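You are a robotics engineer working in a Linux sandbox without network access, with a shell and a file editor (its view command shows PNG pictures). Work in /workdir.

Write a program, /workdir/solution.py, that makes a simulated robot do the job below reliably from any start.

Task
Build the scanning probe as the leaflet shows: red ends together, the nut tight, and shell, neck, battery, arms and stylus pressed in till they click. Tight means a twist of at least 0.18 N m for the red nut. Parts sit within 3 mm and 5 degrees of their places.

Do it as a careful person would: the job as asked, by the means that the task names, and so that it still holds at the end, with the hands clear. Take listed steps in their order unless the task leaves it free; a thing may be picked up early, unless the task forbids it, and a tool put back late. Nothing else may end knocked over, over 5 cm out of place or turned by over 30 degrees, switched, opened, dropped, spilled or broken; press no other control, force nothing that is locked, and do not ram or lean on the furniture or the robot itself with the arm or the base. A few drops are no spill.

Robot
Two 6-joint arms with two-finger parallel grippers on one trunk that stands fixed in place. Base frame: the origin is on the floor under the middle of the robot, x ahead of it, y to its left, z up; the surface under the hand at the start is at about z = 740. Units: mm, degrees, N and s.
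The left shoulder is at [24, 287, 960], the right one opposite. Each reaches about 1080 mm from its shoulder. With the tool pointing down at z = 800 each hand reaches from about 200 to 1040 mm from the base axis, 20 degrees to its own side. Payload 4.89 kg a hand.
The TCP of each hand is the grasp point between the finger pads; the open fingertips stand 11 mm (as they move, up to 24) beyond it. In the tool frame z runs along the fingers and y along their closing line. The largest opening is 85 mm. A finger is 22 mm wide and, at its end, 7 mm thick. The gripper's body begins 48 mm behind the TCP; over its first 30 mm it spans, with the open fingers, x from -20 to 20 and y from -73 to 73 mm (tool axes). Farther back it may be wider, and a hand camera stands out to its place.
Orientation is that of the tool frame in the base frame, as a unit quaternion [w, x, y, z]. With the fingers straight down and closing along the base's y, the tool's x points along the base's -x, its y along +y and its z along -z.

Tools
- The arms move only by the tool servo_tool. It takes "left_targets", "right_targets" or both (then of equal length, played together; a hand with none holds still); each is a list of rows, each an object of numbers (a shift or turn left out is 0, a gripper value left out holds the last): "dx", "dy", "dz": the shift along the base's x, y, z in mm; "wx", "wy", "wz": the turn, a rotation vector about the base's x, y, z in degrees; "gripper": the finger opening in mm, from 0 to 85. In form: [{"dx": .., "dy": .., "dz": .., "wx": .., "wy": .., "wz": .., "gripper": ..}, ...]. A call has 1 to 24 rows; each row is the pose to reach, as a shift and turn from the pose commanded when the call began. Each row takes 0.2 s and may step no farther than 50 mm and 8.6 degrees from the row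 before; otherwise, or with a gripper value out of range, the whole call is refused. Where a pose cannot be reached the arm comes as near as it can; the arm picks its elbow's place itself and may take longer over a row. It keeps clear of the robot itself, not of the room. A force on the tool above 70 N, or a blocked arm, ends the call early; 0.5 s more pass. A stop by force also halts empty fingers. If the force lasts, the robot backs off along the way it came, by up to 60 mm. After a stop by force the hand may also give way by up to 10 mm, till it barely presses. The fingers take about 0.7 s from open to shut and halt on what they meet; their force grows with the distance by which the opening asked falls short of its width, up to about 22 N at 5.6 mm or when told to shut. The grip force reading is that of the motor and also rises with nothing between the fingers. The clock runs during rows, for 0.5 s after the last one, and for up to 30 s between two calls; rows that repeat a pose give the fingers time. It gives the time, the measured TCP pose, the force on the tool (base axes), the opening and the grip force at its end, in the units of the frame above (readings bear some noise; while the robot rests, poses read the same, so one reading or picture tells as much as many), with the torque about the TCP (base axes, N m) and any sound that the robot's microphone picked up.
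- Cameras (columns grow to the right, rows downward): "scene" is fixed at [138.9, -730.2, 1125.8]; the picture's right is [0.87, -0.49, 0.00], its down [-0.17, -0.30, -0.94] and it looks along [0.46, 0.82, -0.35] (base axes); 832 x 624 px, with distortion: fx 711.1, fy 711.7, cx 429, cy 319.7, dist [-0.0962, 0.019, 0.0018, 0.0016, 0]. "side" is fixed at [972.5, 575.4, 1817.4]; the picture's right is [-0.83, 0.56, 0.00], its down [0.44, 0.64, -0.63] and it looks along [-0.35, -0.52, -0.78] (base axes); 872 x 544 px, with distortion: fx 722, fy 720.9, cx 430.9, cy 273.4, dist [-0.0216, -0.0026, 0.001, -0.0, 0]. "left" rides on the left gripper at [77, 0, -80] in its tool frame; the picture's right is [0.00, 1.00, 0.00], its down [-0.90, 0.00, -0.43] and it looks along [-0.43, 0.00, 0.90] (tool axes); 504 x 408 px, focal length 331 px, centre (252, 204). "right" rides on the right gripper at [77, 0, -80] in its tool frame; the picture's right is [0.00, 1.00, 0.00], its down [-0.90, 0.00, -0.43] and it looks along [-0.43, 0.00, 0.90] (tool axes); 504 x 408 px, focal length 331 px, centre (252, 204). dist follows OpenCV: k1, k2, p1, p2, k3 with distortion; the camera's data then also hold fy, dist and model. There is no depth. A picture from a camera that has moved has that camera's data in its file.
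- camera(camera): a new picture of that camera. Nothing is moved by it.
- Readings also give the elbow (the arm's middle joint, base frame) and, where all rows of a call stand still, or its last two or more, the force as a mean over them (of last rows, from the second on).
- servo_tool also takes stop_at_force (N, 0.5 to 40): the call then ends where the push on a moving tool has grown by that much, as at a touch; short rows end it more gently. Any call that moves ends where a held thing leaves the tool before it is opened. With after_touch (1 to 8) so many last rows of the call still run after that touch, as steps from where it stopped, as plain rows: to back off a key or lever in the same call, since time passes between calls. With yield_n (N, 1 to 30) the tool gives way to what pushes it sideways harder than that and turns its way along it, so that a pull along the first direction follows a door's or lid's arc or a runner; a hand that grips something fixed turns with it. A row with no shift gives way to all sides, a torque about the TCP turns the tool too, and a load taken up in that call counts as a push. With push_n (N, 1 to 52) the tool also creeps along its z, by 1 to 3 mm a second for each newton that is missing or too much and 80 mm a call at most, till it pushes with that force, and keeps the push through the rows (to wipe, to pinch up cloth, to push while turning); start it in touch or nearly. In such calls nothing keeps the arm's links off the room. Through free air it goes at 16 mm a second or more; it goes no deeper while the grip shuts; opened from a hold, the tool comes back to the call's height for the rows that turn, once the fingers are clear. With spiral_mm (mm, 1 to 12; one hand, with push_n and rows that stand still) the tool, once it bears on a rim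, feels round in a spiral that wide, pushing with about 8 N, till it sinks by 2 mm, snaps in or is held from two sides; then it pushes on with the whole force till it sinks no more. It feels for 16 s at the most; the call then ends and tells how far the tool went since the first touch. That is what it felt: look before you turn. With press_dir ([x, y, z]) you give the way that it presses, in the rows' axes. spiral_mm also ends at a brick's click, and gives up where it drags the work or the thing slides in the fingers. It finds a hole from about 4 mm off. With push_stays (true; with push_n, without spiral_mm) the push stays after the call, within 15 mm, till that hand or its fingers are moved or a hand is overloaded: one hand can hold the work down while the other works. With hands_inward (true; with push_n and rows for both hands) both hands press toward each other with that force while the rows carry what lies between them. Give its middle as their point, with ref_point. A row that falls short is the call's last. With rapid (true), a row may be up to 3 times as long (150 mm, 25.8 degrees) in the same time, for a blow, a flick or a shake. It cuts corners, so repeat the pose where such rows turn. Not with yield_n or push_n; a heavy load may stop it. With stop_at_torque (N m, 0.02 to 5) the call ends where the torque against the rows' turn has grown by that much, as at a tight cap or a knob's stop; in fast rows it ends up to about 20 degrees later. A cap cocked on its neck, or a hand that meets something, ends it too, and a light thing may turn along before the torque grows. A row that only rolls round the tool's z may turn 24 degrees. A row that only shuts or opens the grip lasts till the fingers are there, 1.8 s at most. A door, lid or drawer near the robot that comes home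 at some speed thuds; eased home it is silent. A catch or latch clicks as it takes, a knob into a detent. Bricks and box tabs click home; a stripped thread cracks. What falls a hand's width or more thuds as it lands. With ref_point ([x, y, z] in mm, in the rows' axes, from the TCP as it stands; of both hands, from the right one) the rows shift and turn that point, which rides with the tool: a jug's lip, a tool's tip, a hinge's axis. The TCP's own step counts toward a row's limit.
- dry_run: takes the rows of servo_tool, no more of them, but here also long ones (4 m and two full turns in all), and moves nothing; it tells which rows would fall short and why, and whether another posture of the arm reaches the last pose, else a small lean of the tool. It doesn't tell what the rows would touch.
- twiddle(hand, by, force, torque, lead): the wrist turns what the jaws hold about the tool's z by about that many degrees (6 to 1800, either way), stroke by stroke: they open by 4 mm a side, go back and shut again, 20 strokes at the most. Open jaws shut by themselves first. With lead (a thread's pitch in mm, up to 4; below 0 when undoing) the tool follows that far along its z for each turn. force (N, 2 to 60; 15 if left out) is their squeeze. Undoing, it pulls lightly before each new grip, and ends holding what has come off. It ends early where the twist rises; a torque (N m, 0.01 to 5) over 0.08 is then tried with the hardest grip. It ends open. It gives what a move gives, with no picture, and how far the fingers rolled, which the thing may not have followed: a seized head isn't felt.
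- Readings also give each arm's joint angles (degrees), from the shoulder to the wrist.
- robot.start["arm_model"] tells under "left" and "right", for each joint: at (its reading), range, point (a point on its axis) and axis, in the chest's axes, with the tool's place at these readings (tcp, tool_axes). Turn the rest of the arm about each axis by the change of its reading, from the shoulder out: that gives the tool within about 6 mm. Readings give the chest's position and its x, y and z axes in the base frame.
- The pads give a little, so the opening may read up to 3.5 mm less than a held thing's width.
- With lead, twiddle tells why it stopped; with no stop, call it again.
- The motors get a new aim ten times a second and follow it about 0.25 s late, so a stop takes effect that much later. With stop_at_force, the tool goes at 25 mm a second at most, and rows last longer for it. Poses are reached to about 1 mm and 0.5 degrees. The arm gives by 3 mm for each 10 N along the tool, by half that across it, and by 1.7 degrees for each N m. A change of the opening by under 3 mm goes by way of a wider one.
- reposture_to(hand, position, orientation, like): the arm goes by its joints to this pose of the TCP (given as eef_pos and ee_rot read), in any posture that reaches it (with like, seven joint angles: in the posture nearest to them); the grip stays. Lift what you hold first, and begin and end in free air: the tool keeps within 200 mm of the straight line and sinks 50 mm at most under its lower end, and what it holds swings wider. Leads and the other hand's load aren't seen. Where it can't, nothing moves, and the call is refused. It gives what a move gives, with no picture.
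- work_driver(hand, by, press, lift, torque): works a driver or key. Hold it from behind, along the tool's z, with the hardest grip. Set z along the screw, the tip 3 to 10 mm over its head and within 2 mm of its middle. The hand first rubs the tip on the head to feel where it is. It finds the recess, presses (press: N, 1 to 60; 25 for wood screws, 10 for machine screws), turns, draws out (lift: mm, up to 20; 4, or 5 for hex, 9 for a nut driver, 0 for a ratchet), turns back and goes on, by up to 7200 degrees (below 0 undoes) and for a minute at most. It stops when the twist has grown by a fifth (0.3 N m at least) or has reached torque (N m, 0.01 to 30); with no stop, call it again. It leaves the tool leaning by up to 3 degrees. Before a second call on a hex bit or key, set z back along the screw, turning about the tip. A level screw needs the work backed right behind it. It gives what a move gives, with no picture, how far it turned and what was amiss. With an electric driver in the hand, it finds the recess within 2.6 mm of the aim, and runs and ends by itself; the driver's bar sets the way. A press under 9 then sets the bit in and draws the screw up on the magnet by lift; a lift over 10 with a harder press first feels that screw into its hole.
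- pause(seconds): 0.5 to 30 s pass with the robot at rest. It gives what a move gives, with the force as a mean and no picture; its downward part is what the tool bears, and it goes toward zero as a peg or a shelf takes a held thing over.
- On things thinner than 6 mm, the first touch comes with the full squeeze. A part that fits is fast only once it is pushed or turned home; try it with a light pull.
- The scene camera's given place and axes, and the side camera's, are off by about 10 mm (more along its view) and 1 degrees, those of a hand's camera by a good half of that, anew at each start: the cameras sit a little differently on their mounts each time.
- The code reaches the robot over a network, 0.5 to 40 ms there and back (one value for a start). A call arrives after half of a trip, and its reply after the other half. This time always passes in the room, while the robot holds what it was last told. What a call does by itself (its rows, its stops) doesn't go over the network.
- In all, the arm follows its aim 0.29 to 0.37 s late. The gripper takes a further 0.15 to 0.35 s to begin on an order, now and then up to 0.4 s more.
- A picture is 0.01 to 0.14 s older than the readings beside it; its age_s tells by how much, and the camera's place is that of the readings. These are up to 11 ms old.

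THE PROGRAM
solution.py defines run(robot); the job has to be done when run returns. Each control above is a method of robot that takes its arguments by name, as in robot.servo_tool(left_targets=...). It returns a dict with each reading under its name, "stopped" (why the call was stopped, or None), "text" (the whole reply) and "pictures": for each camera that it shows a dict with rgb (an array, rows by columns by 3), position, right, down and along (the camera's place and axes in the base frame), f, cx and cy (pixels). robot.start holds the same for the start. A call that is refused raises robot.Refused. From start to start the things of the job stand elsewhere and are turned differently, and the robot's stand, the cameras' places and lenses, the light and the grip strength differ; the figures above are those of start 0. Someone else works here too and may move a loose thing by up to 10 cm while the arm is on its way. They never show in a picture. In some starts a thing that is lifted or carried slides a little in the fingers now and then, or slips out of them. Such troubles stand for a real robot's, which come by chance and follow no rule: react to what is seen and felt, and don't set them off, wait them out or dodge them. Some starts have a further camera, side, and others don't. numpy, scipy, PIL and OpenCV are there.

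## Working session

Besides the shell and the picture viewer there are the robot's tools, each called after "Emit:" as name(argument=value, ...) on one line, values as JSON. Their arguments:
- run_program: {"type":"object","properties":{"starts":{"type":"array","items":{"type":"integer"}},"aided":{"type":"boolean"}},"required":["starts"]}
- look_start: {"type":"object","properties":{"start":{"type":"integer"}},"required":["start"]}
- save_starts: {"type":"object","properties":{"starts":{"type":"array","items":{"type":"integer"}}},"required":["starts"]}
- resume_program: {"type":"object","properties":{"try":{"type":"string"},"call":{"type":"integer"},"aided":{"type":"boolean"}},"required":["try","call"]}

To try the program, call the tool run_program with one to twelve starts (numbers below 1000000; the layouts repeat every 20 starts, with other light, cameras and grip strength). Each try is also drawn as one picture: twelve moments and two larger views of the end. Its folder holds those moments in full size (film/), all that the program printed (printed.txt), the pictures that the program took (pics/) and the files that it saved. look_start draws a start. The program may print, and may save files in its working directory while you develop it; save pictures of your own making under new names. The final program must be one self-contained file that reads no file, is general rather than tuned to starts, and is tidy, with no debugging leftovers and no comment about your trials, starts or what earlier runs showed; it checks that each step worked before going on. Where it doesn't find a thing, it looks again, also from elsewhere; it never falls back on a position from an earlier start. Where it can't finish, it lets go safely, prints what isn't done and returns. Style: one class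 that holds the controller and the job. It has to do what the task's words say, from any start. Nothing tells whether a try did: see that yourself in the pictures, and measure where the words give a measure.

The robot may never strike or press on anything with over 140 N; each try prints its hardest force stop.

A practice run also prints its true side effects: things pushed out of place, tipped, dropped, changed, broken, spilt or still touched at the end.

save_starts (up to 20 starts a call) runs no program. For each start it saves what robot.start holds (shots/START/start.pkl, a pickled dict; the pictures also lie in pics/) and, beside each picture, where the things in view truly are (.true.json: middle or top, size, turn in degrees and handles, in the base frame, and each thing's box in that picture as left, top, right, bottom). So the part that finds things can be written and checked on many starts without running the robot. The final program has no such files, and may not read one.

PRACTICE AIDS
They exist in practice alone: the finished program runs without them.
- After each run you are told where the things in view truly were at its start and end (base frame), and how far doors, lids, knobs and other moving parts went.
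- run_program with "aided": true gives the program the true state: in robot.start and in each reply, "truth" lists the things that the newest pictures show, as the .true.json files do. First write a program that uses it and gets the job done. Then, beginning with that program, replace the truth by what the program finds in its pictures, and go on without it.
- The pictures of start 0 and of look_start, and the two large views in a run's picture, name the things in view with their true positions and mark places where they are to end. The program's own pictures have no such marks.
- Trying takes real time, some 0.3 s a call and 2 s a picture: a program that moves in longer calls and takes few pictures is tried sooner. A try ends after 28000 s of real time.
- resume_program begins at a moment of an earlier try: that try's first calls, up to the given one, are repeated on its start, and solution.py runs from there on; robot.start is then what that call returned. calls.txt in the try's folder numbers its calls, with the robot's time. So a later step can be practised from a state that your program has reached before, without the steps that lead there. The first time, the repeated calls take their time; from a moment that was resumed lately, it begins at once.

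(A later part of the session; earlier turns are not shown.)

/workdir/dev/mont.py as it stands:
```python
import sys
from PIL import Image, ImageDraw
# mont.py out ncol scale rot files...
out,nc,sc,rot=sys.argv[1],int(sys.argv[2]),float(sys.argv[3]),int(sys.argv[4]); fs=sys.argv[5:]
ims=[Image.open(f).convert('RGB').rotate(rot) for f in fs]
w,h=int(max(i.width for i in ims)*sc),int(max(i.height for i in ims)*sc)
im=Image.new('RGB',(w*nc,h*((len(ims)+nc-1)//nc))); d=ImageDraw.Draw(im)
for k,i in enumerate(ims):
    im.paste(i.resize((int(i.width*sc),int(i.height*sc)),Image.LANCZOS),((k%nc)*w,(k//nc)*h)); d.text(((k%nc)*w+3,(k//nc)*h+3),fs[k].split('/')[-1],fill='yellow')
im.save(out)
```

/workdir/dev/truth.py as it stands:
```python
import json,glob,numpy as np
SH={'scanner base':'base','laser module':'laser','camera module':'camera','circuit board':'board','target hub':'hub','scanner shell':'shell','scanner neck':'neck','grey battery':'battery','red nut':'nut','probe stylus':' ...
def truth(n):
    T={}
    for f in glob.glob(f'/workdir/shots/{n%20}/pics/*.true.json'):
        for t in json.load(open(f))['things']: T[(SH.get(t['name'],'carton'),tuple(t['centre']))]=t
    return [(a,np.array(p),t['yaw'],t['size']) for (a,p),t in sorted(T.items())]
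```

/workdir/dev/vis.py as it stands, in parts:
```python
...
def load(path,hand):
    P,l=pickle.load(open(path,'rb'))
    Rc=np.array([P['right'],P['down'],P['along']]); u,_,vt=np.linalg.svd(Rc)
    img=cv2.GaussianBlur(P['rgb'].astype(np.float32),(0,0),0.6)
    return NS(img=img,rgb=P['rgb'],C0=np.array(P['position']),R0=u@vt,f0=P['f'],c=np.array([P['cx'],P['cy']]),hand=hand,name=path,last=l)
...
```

View /tmp/m.png

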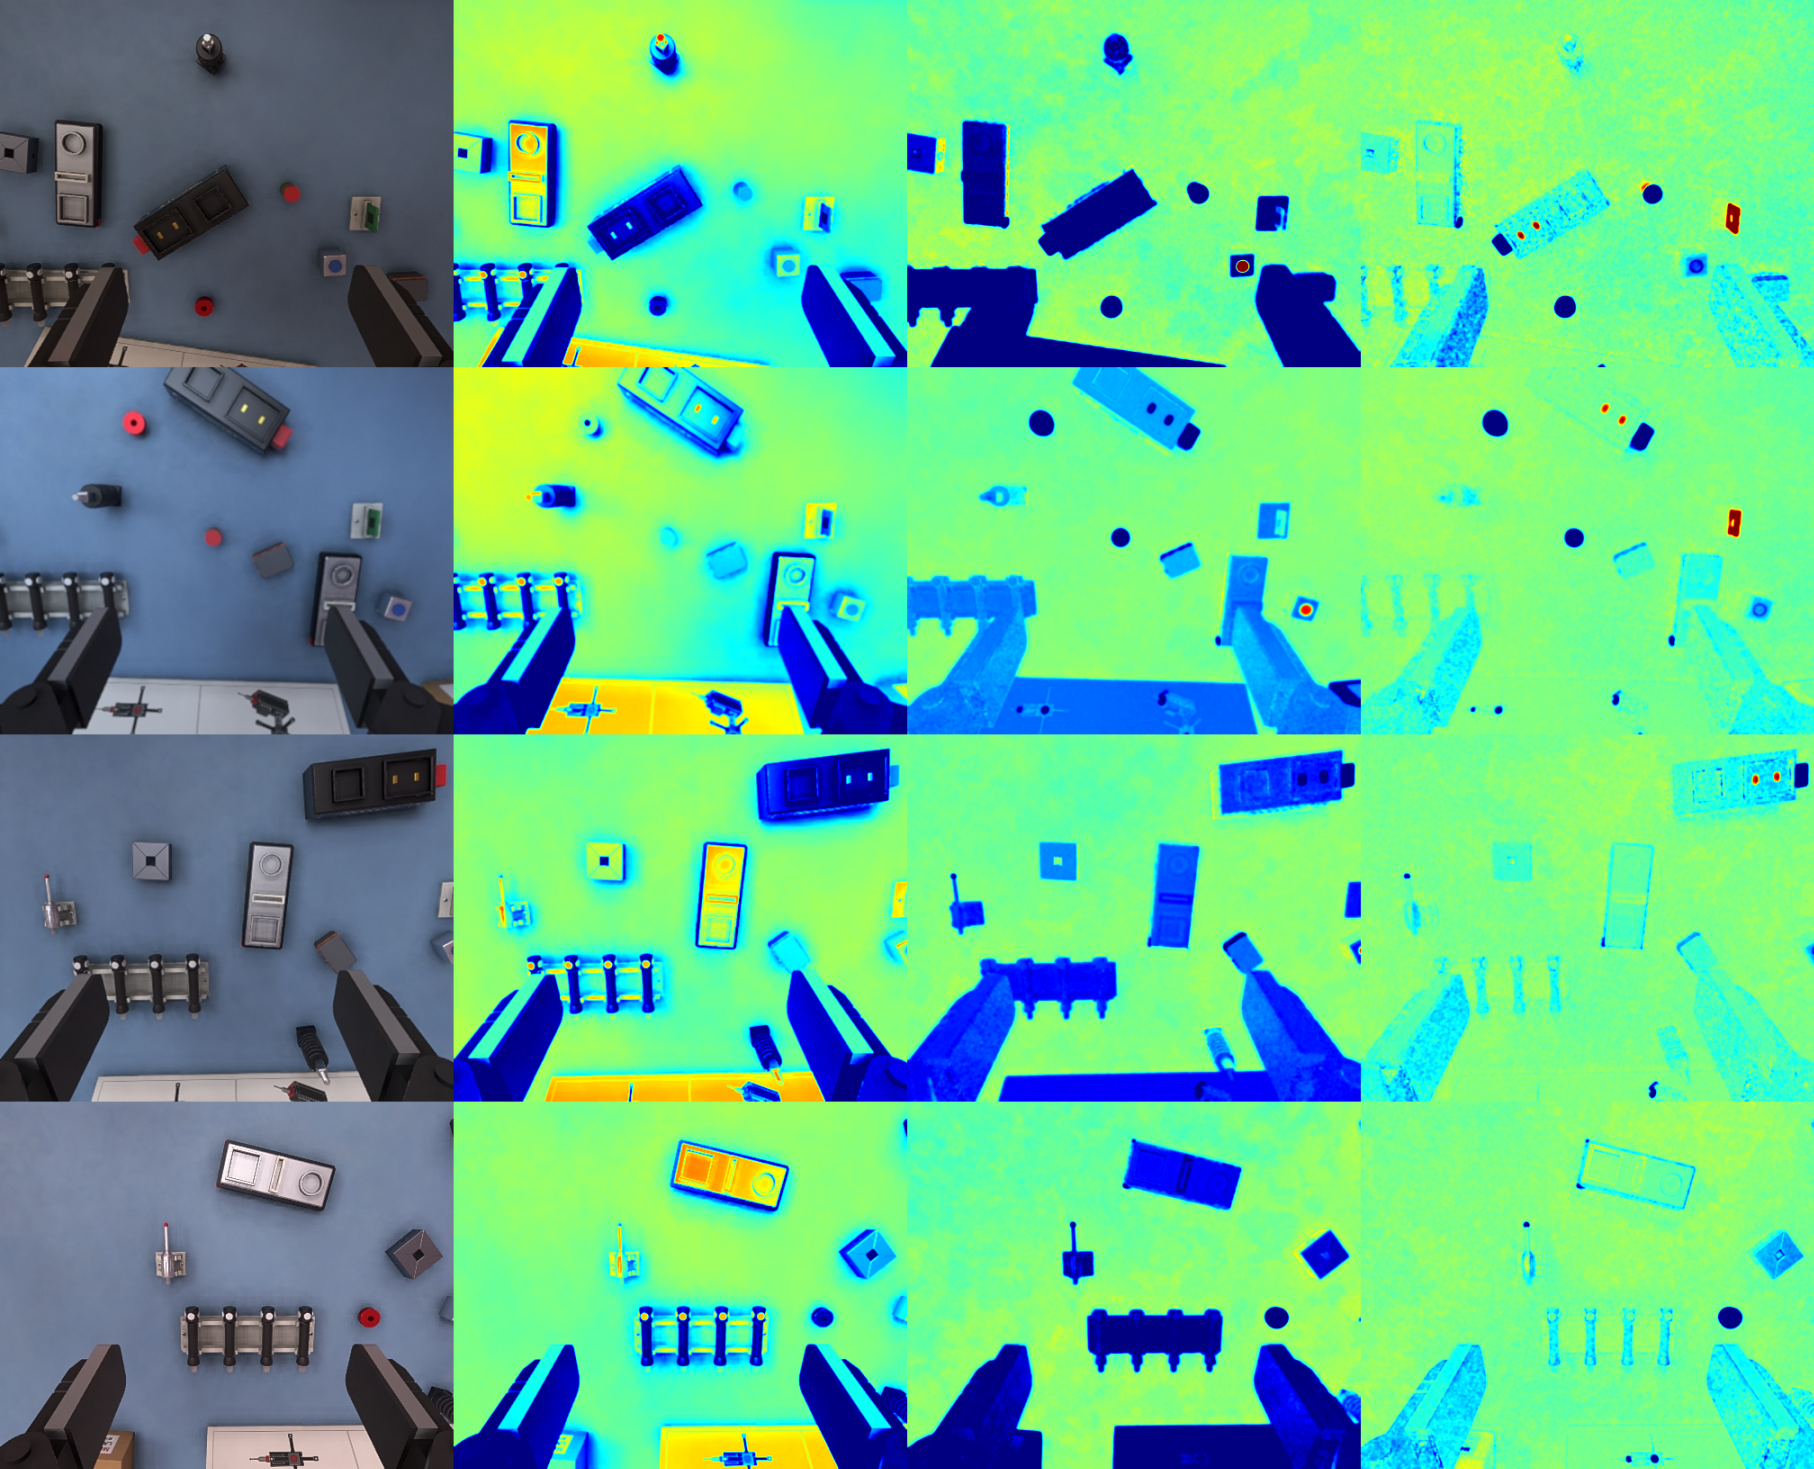

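```bash
cd /workdir
cat runs/006_start0/solution.py | cut -c1-260; grep -v "^   NOTE.*stopped" runs/006_start0/printed.txt | cut -c1-190 | head -60
```

```text
import sys; sys.path.insert(0,'/workdir/dev')
from ex2 import *
def run(robot):
    x=Y(robot); L,Rr='left','right'
    x.go(L,[550,450,1000],DOWN)
    x.pick(Rr,(512.42,-147.21),74.77,56,743)
    x.over(Rr,[420,-20,768],frame(90),830); x.go(Rr,[420,-20,758],stop_at_force=4); x.st(Rr,'set'); x.grip(Rr,75)
    b=body('base',[420,-20,740],-90)
    x.look(Rr,[420,-20,760],frame(0,15),180,'b0',g=85,z=830); vs=[eng.load('b0.pkl',Rr)]; x.fit(vs,[b])
    x.look(Rr,[420,-20,760],frame(90,0),180,'b1',z=830); vs+=[eng.load('b1.pkl',Rr)]; x.fit(vs,[b]); by=yawof(b)
    x.over(Rr,[500,-300,950],DOWN)
    def put(h,name,lx,yaw,w,tipup,zseat,depth):
        p=b.t+b.R@[lx,0,0]; p[2]=740+zseat+tipup+tip(w); R=frame(yaw)
        x.over(h,p+[0,0,depth+15],R); x.fine(h,p+[0,0,depth+3],R); x.st(h,name+' above, aim '+str(p)); x.pic(h,name+'_above')
        x.go(h,p-[0,0,4],R,step=2,stop_at_force=6); x.st(h,'down'); x.rel(h,n=3); x.st(h,'rest'); x.pic(h,name+'_in'); return p,R
    x.pick(L,(539.48,201.22),0,4,757); p,R=put(L,'board',0,by+90,4,13,21,9); x.grip(L,20); x.go(L,p+[0,0,60])
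    x.pick(L,(683.42,83.98),0,22,752); p,R=put(L,'laser',-43,by,22,12,21,7); x.grip(L,40); x.go(L,p+[0,0,60])
    x.pick(L,(752.18,-20.46),-82.9,30,752); p,R=put(L,'cam',42.5,by,30,12,21,7); x.grip(L,48); x.go(L,p+[0,0,60])
    x.look(L,[420,-20,760],frame(0,0),180,'mods',g=85,z=830); x.fit([eng.load('mods.pkl',L)],[b])
    x.pick(L,(403.44,195.33),-119.94,56,755); p,R=put(L,'shell',0,by,56,15,16,40)
    x.down(L,[0,0,-1],1,14,'press',35); x.pic(L,'shell_pressed')
    x.grip(L,75); x.go(L,p+[0,0,60]); x.grip(L,0)
    x.go(L,[p[0],p[1],828]); x.down(L,[0,0,-1],2,16,'push',45); x.go(L,p+[0,0,80])
    x.look(L,[420,-20,780],frame(0,-20),200,'shell_on',g=85,z=860)
at t 14.9 p [512.9, -147.2, 763.3] w [ 0.12 -0.37 74.79] F [0.0, -0.6, 0.6] None T [-0.03, 0.01, 0.01] open 72.5 0.1 
gripped t 18.1 p [512.9, -147.3, 763.3] w [ 0.12 -0.37 74.47] F [-1.9, -0.2, 1.0] [-0.52, -0.44, 0.38] T [-0.06, -0.06, -0.08] open 56.1 21.6 
lifted t 19.8 p [512.1, -147.1, 791.5] w [-0.12  0.12 74.63] F [-0.5, -0.1, -2.6] [0.03, -0.16, -3.67] T [0.01, -0.03, 0.02] open 56.1 21.3 
set t 24.7 p [420.4, -20.2, 763.1] w [ 0.13  0.13 89.84] F [0.6, -0.3, -2.8] None T [-0.01, -0.01, 0.01] open 56.1 22.1 STOP
fit base [420.02 -20.36 739.99] [ 0. -0. -0.] -90.07
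fit base [419.97 -20.31 740.07] [ 0. -0. -0.] -90.03
at t 54.3 p [539.3, 201.4, 781.4] w [ 0.11 -0.23  0.  ] F [0.0, 0.4, -0.2] None T [0.0, -0.03, -0.01] open 19.4 0.1 
gripped t 56.6 p [539.3, 201.4, 781.4] w [ 0.11 -0.34  0.  ] F [0.0, -0.9, -0.2] [-0.06, 0.18, -0.09] T [-0.01, 0.0, -0.02] open 4.3 17.9 
lifted t 58.3 p [538.9, 201.2, 809.6] w [-0.11  0.34  0.  ] F [-0.1, -0.9, 0.7] [-0.1, -0.04, -0.27] T [0.0, 0.02, 0.01] open 4.3 18.4 
board above, aim [419.97 -20.31 797.88] t 66.1 p [420.1, -20.1, 809.6] w [ 0.   -0.23  0.11] F [0.5, 0.1, -0.1] None T [-0.01, 0.01, 0.0] open 4.3 18.2 
down t 68.7 p [419.8, -20.9, 798.3] w [ 0.   -0.23  0.11] F [1.3, 0.3, 0.1] None T [-0.01, -0.05, 0.02] open 4.3 17.8 STOP
rest t 70.0 p [419.8, -20.9, 798.3] w [ 0.   -0.23  0.11] F [0.8, 0.1, 0.6] [0.34, 0.0, 0.28] T [-0.04, -0.02, 0.01] open 4.3 18.3 
at t 85.2 p [683.7, 84.2, 775.9] w [ 0.34 -0.11  0.11] F [0.6, 0.1, -0.2] None T [0.02, 0.02, 0.02] open 38.1 0.0 
gripped t 87.8 p [683.7, 84.2, 775.9] w [ 0.34 -0.11  0.23] F [-0.6, -0.2, -0.1] [-0.08, -0.09, -0.05] T [0.0, 0.0, -0.01] open 22.3 21.6 
lifted t 89.4 p [683.2, 84.0, 806.3] w [-0.23  0.    0.11] F [0.4, -0.3, -0.9] [-0.04, 0.33, -0.31] T [-0.01, 0.0, 0.0] open 22.3 21.9 
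laser above, aim [419.99  22.69 796.75] t 98.4 p [419.9, 22.5, 806.5] w [  0.13   0.25 -89.84] F [0.0, 0.1, -0.8] None T [0.01, 0.0, 0.0] open 22.3 22.0 
down t 100.5 p [420.5, 22.7, 797.0] w [ -0.25  -0.25 -89.84] F [-1.0, 0.2, 1.3] None T [0.05, -0.05, -0.03] open 22.3 22.1 STOP
rest t 101.8 p [420.5, 22.7, 797.0] w [ -0.25  -0.25 -89.84] F [0.0, 0.5, -0.7] [0.03, 0.18, 0.14] T [0.01, 0.01, 0.01] open 22.3 21.2 
at t 117.0 p [752.1, -20.1, 775.5] w [ -0.25   0.25 -83.1 ] F [-0.5, 0.0, 0.3] None T [-0.02, -0.01, 0.0] open 45.9 0.1 
gripped t 120.0 p [752.3, -20.1, 775.4] w [ -0.13   0.   -83.11] F [0.0, 0.3, 0.0] [-0.1, 0.05, -0.08] T [-0.02, 0.0, -0.04] open 30.0 21.7 
lifted t 121.6 p [751.8, -20.9, 805.3] w [ -0.25  -0.13 -82.62] F [0.8, -0.5, -0.1] [0.35, 0.19, -0.51] T [0.02, 0.01, 0.02] open 30.0 21.8 
cam above, aim [419.95 -62.81 796.24] t 129.8 p [419.3, -63.2, 806.9] w [  0.13  -0.13 -90.16] F [0.1, -0.3, 0.0] None T [0.04, -0.02, 0.0] open 30.0 21.9 
down t 132.2 p [420.1, -62.2, 796.5] w [  0.13  -0.13 -90.16] F [0.7, 0.5, -0.4] None T [-0.02, -0.01, 0.0] open 30.0 21.5 STOP
rest t 133.4 p [420.1, -62.2, 796.5] w [  0.13  -0.13 -90.16] F [0.3, 0.1, -0.2] [0.34, -0.23, 0.4] T [-0.02, 0.02, -0.02] open 30.0 21.9 
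fit base [419.87 -20.82 740.24] [ 0. -0. -0.] -89.96
at t 155.2 p [404.5, 194.9, 775.6] w [  -0.      0.28 -119.84] F [-0.2, -0.8, -0.2] None T [0.0, -0.02, -0.01] open 72.2 0.0 
gripped t 158.4 p [404.4, 194.9, 775.6] w [   0.14    0.28 -119.84] F [-0.4, 0.2, 2.9] [-0.08, 0.16, 3.21] T [-0.31, 0.15, -0.08] open 56.0 21.7 
lifted t 160.0 p [403.1, 195.7, 804.3] w [  -0.28   -0.   -120.25] F [0.0, 0.7, -0.5] [0.01, -0.27, -0.79] T [0.01, 0.01, -0.02] open 56.0 21.4 
shell above, aim [419.87 -20.82 790.46] t 167.8 p [419.2, -20.6, 833.4] w [  0.13   0.38 -90.32] F [-0.7, 0.6, -1.0] None T [-0.01, -0.02, 0.01] open 56.0 22.0 
   NOTE 174.1 ['heard: snap']
down t 174.1 p [420.0, -20.9, 791.3] w [  0.13   0.13 -89.84] F [0.4, 0.3, 0.2] None T [0.07, 0.11, -0.01] open 56.0 22.0 STOP
rest t 175.3 p [420.0, -20.9, 791.3] w [  0.13   0.13 -89.84] F [-0.1, 0.9, 0.6] [0.35, -0.26, 0.09] T [0.1, 0.15, 0.0] open 56.0 22.1 
press t 176.8 p [420.1, -20.9, 791.3] w [  0.13   0.25 -89.84] F [0.1, 0.3, 2.7] [0.46, -0.26, 1.56] T [0.1, 0.18, -0.01] open 56.0 21.6 
press t 178.1 p [420.1, -20.9, 791.3] w [  0.13   0.25 -89.84] F [0.6, -0.6, 3.5] [-0.12, 0.33, 2.71] T [0.07, 0.18, 0.0] open 56.0 22.0 
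press t 179.3 p [420.2, -20.9, 791.3] w [  0.     0.25 -89.84] F [-0.1, 1.7, 7.6] [-0.32, 1.21, 7.42] T [0.09, 0.23, -0.04] open 56.0 21.9 
press t 180.6 p [420.2, -20.9, 791.3] w [  0.     0.25 -89.84] F [-0.8, 0.9, 8.1] [-0.33, 1.56, 7.53] T [0.1, 0.29, 0.05] open 56.0 21.6 
press t 181.9 p [420.2, -20.9, 791.2] w [  0.     0.25 -89.84] F [-1.3, 0.9, 10.2] [-1.44, 1.68, 10.44] T [0.15, 0.25, -0.01] open 56.0 21.9 
press t 183.1 p [420.2, -20.9, 791.2] w [  0.     0.13 -89.84] F [-1.8, 2.9, 15.0] [-2.57, 2.44, 14.82] T [0.13, 0.24, -0.01] open 56.0 22.3 
press t 184.4 p [420.1, -20.9, 791.1] w [  0.13   0.13 -89.84] F [-3.6, 2.8, 18.4] [-2.96, 2.99, 17.08] T [0.09, 0.26, 0.03] open 56.0 21.5 
press t 185.7 p [420.1, -20.9, 791.1] w [  0.13   0.   -89.84] F [-3.9, 3.2, 20.6] [-3.51, 3.34, 19.46] T [0.11, 0.16, 0.0] open 56.0 21.8 
press t 186.9 p [420.2, -20.9, 791.1] w [  0.13   0.   -89.84] F [-3.4, 4.3, 20.4] [-3.48, 3.6, 19.75] T [0.07, 0.19, -0.01] open 56.0 21.5 
press t 188.2 p [420.0, -20.9, 790.2] w [  0.13  -0.13 -89.84] F [-3.4, 4.0, 20.2] [-3.66, 3.22, 21.08] T [0.06, 0.15, -0.03] open 56.0 21.6 
press t 189.4 p [420.4, -21.3, 789.1] w [  0.13  -0.13 -89.84] F [-3.9, 3.3, 21.1] [-4.25, 3.67, 21.11] T [0.05, 0.13, -0.02] open 56.0 21.2 
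press t 190.7 p [420.3, -21.3, 788.0] w [  0.13  -0.13 -89.84] F [-2.9, 4.4, 22.5] [-3.66, 3.13, 21.11] T [0.06, 0.13, -0.03] open 56.0 21.6 
press t 192.0 p [420.2, -21.5, 787.1] w [  0.13  -0.13 -89.84] F [-4.5, 3.4, 19.8] [-4.01, 3.28, 20.61] T [0.04, 0.14, -0.03] open 56.0 21.9 
press t 193.2 p [420.1, -21.6, 786.3] w [  0.13  -0.13 -89.84] F [-4.0, 2.9, 21.3] [-4.16, 3.33, 21.22] T [0.05, 0.09, 0.03] open 56.0 21.8 
   SHORT left [419.87 -20.82 850.46] [419.3 -20.2 841.5] [37.2, 22.9, 0.0, 110.2, 133.3, 90.1, -52.7]
push t 200.9 p [420.0, -20.5, 829.0] w [  0.13  -0.25 -89.84] F [-1.1, 0.8, 6.4] [-1.42, 1.26, 7.25] T [0.0, 0.01, -0.04] open 0.3 12.5 
push t 202.1 p [420.0, -20.5, 829.0] w [  0.13  -0.38 -89.92] F [-2.4, 2.5, 13.5] [-2.05, 2.13, 12.43] T [-0.06, 0.02, 0.0] open 0.3 11.7 
push t 203.4 p [420.1, -20.5, 828.9] w [  0.    -0.51 -89.92] F [-4.1, 3.1, 17.6] [-3.1, 3.68, 17.37] T [-0.04, 0.09, -0.02] open 0.3 12.2 
push t 204.7 p [420.1, -20.5, 828.8] w [  0.    -0.51 -89.92] F [-4.0, 5.1, 23.0] [-3.9, 4.46, 21.87] T [-0.07, 0.09, -0.01] open 0.3 12.2 
push t 205.9 p [420.2, -20.5, 828.8] w [ -0.13  -0.38 -89.92] F [-7.9, 7.0, 28.7] [-7.15, 7.14, 27.33] T [-0.04, 0.2, -0.04] open 0.3 12.1 
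push t 207.2 p [420.1, -20.5, 828.7] w [  0.    -0.64 -89.84] F [-5.5, 5.6, 29.4] [-5.87, 6.82, 29.76] T [-0.09, 0.15, -0.05] open 0.3 11.7 
push t 208.4 p [420.1, -20.5, 828.7] w [  0.    -0.76 -89.84] F [-7.3, 7.0, 34.0] [-7.01, 7.9, 34.34] T [-0.12, 0.15, -0.05] open 0.3 11.7 
push t 209.7 p [420.2, -20.5, 828.6] w [ -0.13  -0.76 -90.  ] F [-8.3, 7.6, 38.9] [-7.76, 8.7, 39.69] T [-0.16, 0.18, -0.06] open 0.3 12.4 
push t 211.0 p [420.2, -20.5, 828.6] w [ -0.13  -0.89 -90.  ] F [-8.5, 9.2, 44.4] [-8.44, 9.94, 44.08] T [-0.16, 0.2, -0.08] open 0.3 12.2 
   SHORT left [419.87 -20.82 870.46] [420.1 -20.2 850.6] [37.2, 22.1, 0.0, 109.7, 132.0, 90.1, -52.7]
```

```bash
cd /workdir; python3 dev/mont.py /tmp/m.png 4 0.9 0 runs/006_start0/{laser_above,board_above,cam_above,shell_above}.png runs/009_start0/{neck_above,hub_above,nut_above,arm0_far,arm0_near,arm0_nearL,stylus_far,nut_on}.png
```

```text
(no output)
```

View /tmp/m.png

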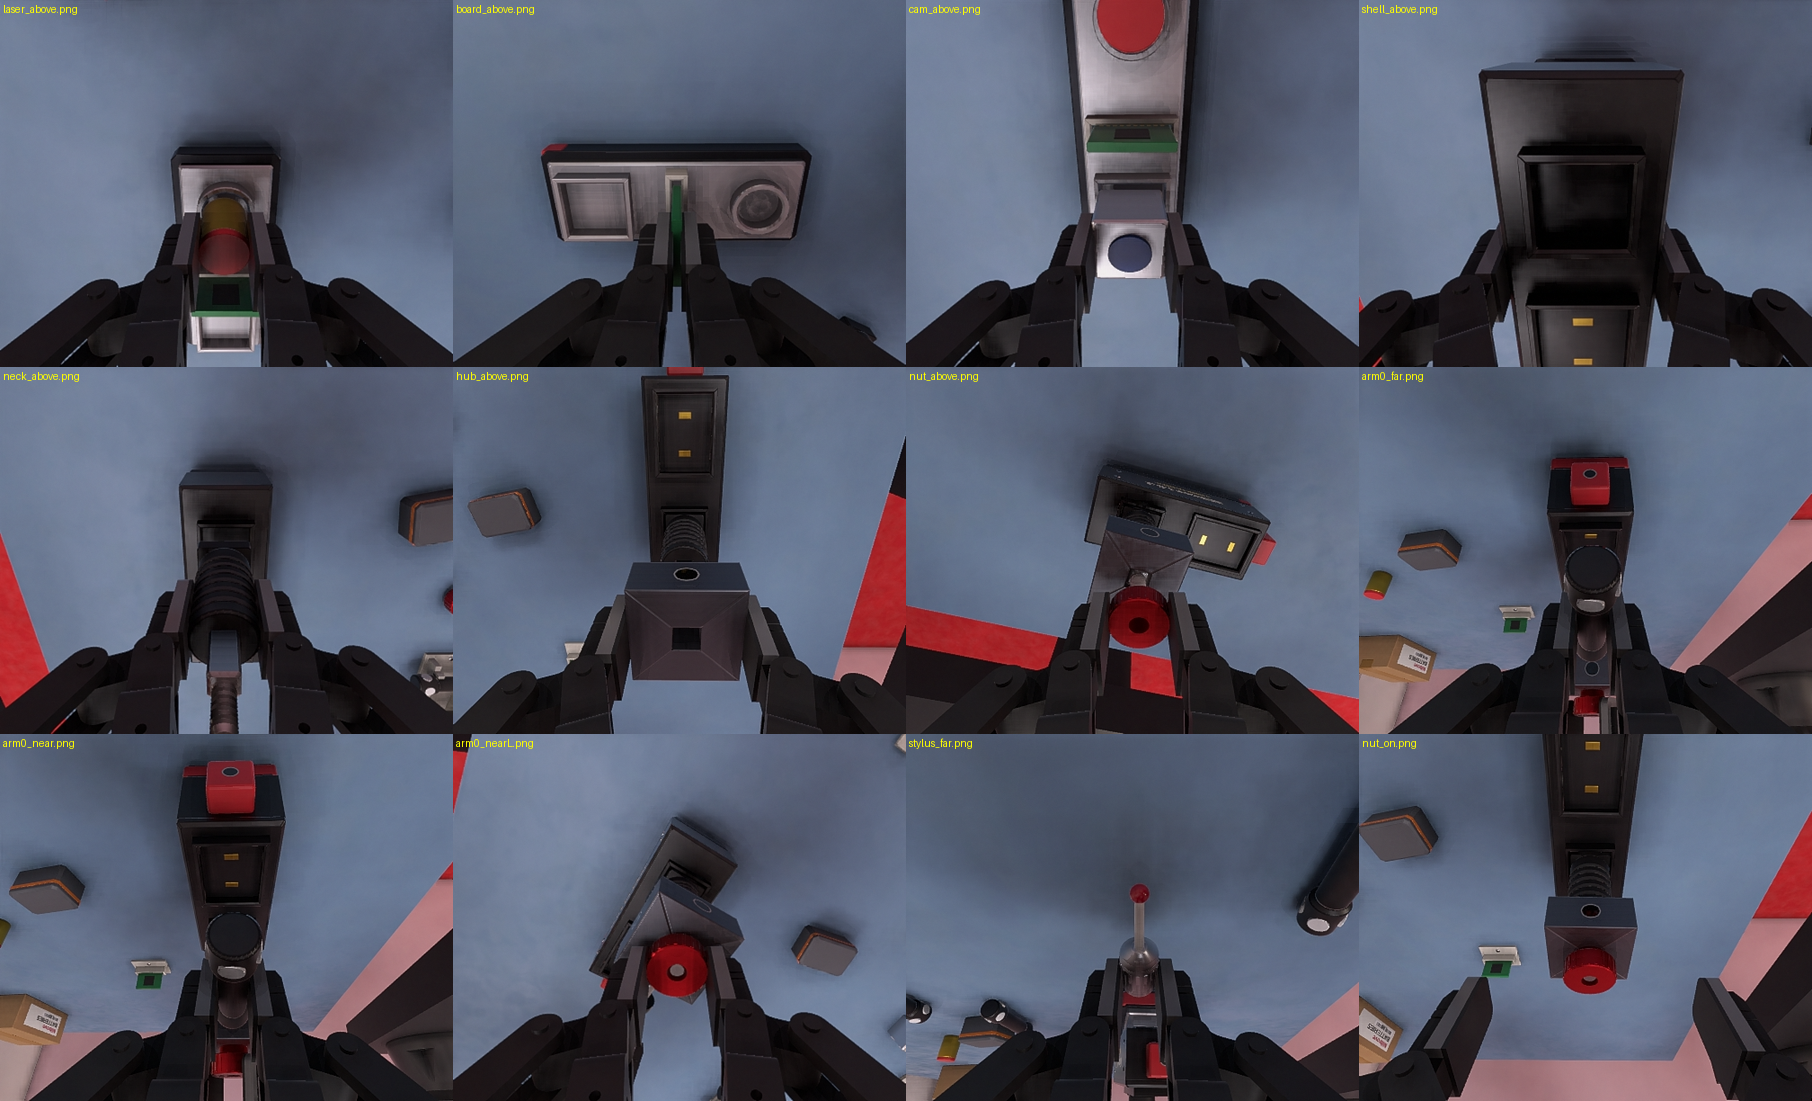

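```bash
cd /workdir; python3 -c "
import pickle,numpy as np
s=pickle.load(open('shots/0/start.pkl','rb'))
print(s.keys())
for h in ('left','right'):
    m=s['arm_model'][h]; print(m)
for n in (0,3,7,12):
    s=pickle.load(open(f'shots/{n}/start.pkl','rb'))
    print(n,s['left_eef_pos'],s['right_eef_pos'],s['left_ee_rot'],s['chest position'],{k:v for k,v in s['pictures']['left'].items() if k!='rgb'})
print({(pickle.load(open(f'runs/010_start{n}/s0_{h}.pkl','rb'))[0]['f']) for n in range(101,113) for h in ('left','right')})
"; grep -n "out of reach\|fall short\|refus" -r runs/00[2-9]*/printed.txt | cut -c1-420 | head -8
```

```text
dict_keys(['stopped', 'text', 'time', 'left_eef_pos', 'left_ee_rot', 'left_ft_force', 'left_ft_torque', 'left_width', 'left_gripper_force', 'left_joint angles', 'left_elbow', 'right_eef_pos', 'right_ee_rot', 'right_ft_force', 'right_ft_torque', 'right_width', 'right_gripper_force', 'right_joint angles', 'right_elbow', 'chest position', 'chest axes', 'pictures', 'arm_model'])
{'at': [14.94, 17.1, 0.0, 92.18, 109.28, 89.98, 14.92], 'range': [[-170.0, 170.0], [-95.0, 112.0], [0.0, 0.0], [2.0, 164.0], [-66.0, 273.0], [-170.0, 170.0], [-175.0, 175.0]], 'point': [[60.0, 420.0, 0.0], [24.4, 286.7, 0.0], [24.4, 286.7, 0.0], [178.9, 381.0, 406.2], [536.4, 285.6, 276.8], [503.7, 162.9, 276.8], [600.3, 137.1, 176.8]], 'axis': [[0.0, 0.0, -1.0], [0.2578, 0.9662, 0.0], [0.0, 0.0, 0.0], [0.2578, 0.9662, 0.0], [-0.2578, -0.9662, 0.0], [0.9662, -0.2578, 0.0001], [0.0, 0.0004, 1.0]], 'slides': [False, False, False, False, False, False, False], 'tcp': [600.3, 137.0, 34.8], 'tool_axes': [[-1.0, 0.0004, 0.0], [0.0004, 1.0, -0.0004], [0.0, -0.0004, -1.0]]}
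{'at': [-2.7, 8.96, 0.0, 100.21, 109.17, 90.01, -2.67], 'range': [[-170.0, 170.0], [-95.0, 112.0], [0.0, 0.0], [2.0, 164.0], [-66.0, 273.0], [-170.0, 170.0], [-175.0, 175.0]], 'point': [[60.0, -420.0, 0.0], [66.5, -282.2, 0.0], [66.5, -282.2, 0.0], [126.4, -416.1, 419.8], [496.3, -433.5, 291.1], [502.3, -306.7, 291.1], [602.2, -311.4, 191.1]], 'axis': [[0.0, 0.0, 1.0], [0.047, 0.9989, 0.0], [0.0, 0.0, 0.0], [0.047, 0.9989, 0.0], [-0.047, -0.9989, 0.0], [-0.9989, 0.047, 0.0], [0.0, -0.0001, -1.0]], 'slides': [False, False, False, False, False, False, False], 'tcp': [602.2, -311.4, 49.1], 'tool_axes': [[-1.0, 0.0004, 0.0], [0.0004, 1.0, -0.0001], [0.0, -0.0001, -1.0]]}
0 [600.5, 136.9, 994.8] [601.9, -311.6, 1009.0] [0.0, 0.0, 1.0, 0.0] [0.2, 0.2, 960.1] {'position': array([ 523. ,  136.3, 1075.5]), 'right': array([ 1.9e-03,  1.0e+00, -5.0e-04]), 'down': array([ 0.903 , -0.0014,  0.4296]), 'along': array([ 0.4296, -0.0013, -0.903 ]), 'f': 330.9, 'cx': 252.0, 'cy': 204.0, 'age_s': 0.051}
3 [557.3, 306.5, 1057.3] [526.6, -191.5, 1080.3] [0.0, 0.0, 1.0, 0.0] [0.0, 0.1, 960.0] {'position': array([ 480.1,  307.3, 1138.3]), 'right': array([5.0e-04, 1.0e+00, 1.6e-03]), 'down': array([ 0.9022, -0.0011,  0.4314]), 'along': array([ 0.4314,  0.0013, -0.9022]), 'f': 330.9, 'cx': 252.0, 'cy': 204.0, 'age_s': 0.086}
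7 [643.9, 60.5, 1015.1] [571.2, -346.4, 1067.5] [0.0, 0.0, 1.0, 0.0] [-0.3, -0.0, 960.0] {'position': array([ 566.6,   60.1, 1095.8]), 'right': array([-0.e+00,  1.e+00,  2.e-04]), 'down': array([ 9.029e-01, -1.000e-04,  4.299e-01]), 'along': array([ 4.299e-01,  2.000e-04, -9.029e-01]), 'f': 330.9, 'cx': 252.0, 'cy': 204.0, 'age_s': 0.021}
12 [549.2, 391.0, 994.8] [676.3, -250.6, 1041.8] [0.0, 0.0, 1.0, 0.0] [0.2, -0.2, 959.9] {'position': array([ 473.1,  391.1, 1075.4]), 'right': array([ 0.001 ,  1.    , -0.0012]), 'down': array([ 9.028e-01, -5.000e-04,  4.301e-01]), 'along': array([ 0.4301, -0.0015, -0.9028]), 'f': 330.9, 'cx': 252.0, 'cy': 204.0, 'age_s': 0.03}
{330.9}
runs/004_start0/printed.txt:1:   NOTE 10.5 ["right hand out of reach, approached as far as the arm can: row 3 (row 3: the arm would meet the robot's body; short by 37.0 mm and 0.0 degrees)"]
runs/004_start0/printed.txt:3:   NOTE 42.4 ['right hand out of reach, approached as far as the arm can: row 18 (row 18: joint 6 at its end (1 is at the shoulder); short by 1.0 mm and 4.0 degrees)']
runs/004_start0/printed.txt:4:   NOTE 43.3 ['right hand out of reach, approached as far as the arm can: row 1 (row 1: joint 6 at its end (1 is at the shoulder); short by 12.0 mm and 1.0 degrees)']
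runs/004_start0/printed.txt:6:   NOTE 132.8 ['right hand out of reach, approached as far as the arm can: row 13 (row 13: joint 3 at its end (1 is at the shoulder); short by 10.0 mm and 3.0 degrees)']
runs/004_start0/printed.txt:8:   NOTE 133.7 ['right hand out of reach, approached as far as the arm can: row 1 (row 1: joint 3 at its end (1 is at the shoulder); short by 12.0 mm and 1.0 degrees)']
runs/004_start0/printed.txt:10:   NOTE 134.7 ['right hand out of reach, approached as far as the arm can: row 1 (row 1: joint 3 at its end (1 is at the shoulder); short by 12.0 mm and 0.0 degrees)']
runs/004_start0/printed.txt:48:{'stopped': None, 'text': 'right hand would fall short: row 2 (row 2: joint 3 at its end (1 is at the shoulder); short by 179.0 mm and 0.0 degrees; no clear posture reaches the last pose from here)', 'right hand would fall short': 'row 2 (row 2: joint 3 at its end (1 is at the shoulder); short by 179.0 mm and 0.0 degrees; no clear posture reaches the last pose from here)', 'pictures': {
```

```bash
cd /workdir/dev; cat > /tmp/spot.py <<'E'
import sys; sys.path.insert(0,'/workdir/dev')
from truth import *
from scipy.spatial import cKDTree as T
def rect(c,yaw,w,d):
    a=np.radians(yaw); R=np.array([[np.cos(a),-np.sin(a)],[np.sin(a),np.cos(a)]])
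    g=np.stack(np.meshgrid(np.linspace(-w/2,w/2,int(w/4)+2),np.linspace(-d/2,d/2,int(d/4)+2)),-1).reshape(-1,2)
    return g@R.T+c[:2]
G=np.stack(np.meshgrid(np.arange(300,760,5.),np.arange(-250,350,5.)),-1).reshape(-1,2)
for n in range(20):
    t=truth(n); b=[p for a,p,y,s in t if a=='board'][0][:2]
    loose=np.concatenate([rect(p,y,*s[:2]) for a,p,y,s in t if a in('laser','camera','hub','shell','neck','battery','nut')])
    fix=np.concatenate([rect(b,0,48,40),rect(b+[112,-432],0,92,189),rect(b+[-6,-538],0,79,39)])
    hand=np.concatenate([rect(b+[101-85,y],0,170,1) for y in(-357,-407,-458,-508)]+[rect(b+[6-85,-538],0,170,1)])
    out=[]
    for yaws in ((0,),(0,30,-30),(0,30,-30,60,-60,90)):
        best=(-1e9,)
        for yaw in yaws:
            u=np.array([np.cos(np.radians(yaw)),np.sin(np.radians(yaw))])
            A=np.min([T(loose).query(G+k*u)[0] for k in(-45,0,45)],0)-60
            m=np.min([A,G[:,0]-(b[0]-350)-100,T(fix).query(G)[0]-100,T(hand).query(G)[0]-150,b[0]+250-G[:,0]-150,850-np.hypot(G[:,0]-60,abs(G[:,1])+420),np.hypot(G[:,0]-60,abs(G[:,1])-420)-380,G[:,0]-330],0)
            s=np.minimum(m,15)-np.hypot(*(G-[450,50]).T)/50; i=s.argmax()
            if s[i]>best[0]: best=(s[i],G[i],round(m[i]),yaw)
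        out.append(best[1:])
    print(n,b,*out)
E
python3 /tmp/spot.py | sed 's/array//g'
```

```text
0 [540. 202.] (([435.,  30.]), 18, 0) (([435.,  30.]), 18, 0) (([435.,  40.]), 15, 60)
1 [540. 252.] (([375.,  50.]), 16, 0) (([400.,  85.]), 15, 30) (([420.,  55.]), 15, 90)
2 [540. 302.] (([375., 185.]), 13, 0) (([370., 175.]), 15, -30) (([370., 175.]), 15, -30)
3 [690. 352.] (([455.,  50.]), 15, 0) (([455.,  50.]), 15, 0) (([455.,  50.]), 15, 0)
4 [540. 152.] (([545.,  15.]), 17, 0) (([530.,   5.]), 18, -30) (([510.,  15.]), 15, 90)
5 [540. 302.] (([425., 105.]), 16, 0) (([450., 110.]), 16, 30) (([450., 110.]), 16, 30)
6 [690. 302.] (([455., -75.]), 15, 0) (([455., -50.]), 15, -30) (([455., -30.]), 15, -60)
7 [540. 152.] (([445.,  40.]), 16, 0) (([445.,  40.]), 16, 0) (([445.,  40.]), 16, 0)
8 [540. 252.] (([375.,  30.]), 15, 0) (([385.,  40.]), 17, -30) (([385.,  40.]), 17, -30)
9 [490. 202.] (([440., 330.]), 9, 0) (([440., 330.]), 9, 0) (([455.,  65.]), 14, 90)
10 [540. 252.] (([355.,  20.]), 17, 0) (([395., 115.]), 15, 30) (([385.,  50.]), 19, 90)
11 [540. 252.] (([415.,  60.]), 15, 0) (([425.,  55.]), 15, 30) (([450.,  60.]), 16, 90)
12 [590. 352.] (([385.,  90.]), 16, 0) (([385.,  90.]), 16, 0) (([385.,  90.]), 16, 0)
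13 [640. 202.] (([450.,  50.]), 46, 0) (([450.,  50.]), 46, 0) (([450.,  50.]), 46, 0)
14 [640. 152.] (([450.,  50.]), 20, 0) (([450.,  50.]), 20, 0) (([450.,  50.]), 20, 0)
15 [590. 302.] (([425.,  80.]), 15, 0) (([425.,  80.]), 15, 0) (([425.,  80.]), 15, 0)
16 [590. 302.] (([425.,  80.]), 15, 0) (([425.,  80.]), 15, 0) (([425.,  80.]), 15, 0)
17 [640. 302.] (([445.,  55.]), 17, 0) (([445.,  55.]), 17, 0) (([445.,  55.]), 17, 0)
18 [490. 152.] (([355., 165.]), 7, 0) (([350., 155.]), 13, 30) (([345., -30.]), 15, -60)
19 [540. 352.] (([425., 155.]), 16, 0) (([400., 145.]), 16, 30) (([400., 145.]), 16, 30)
```

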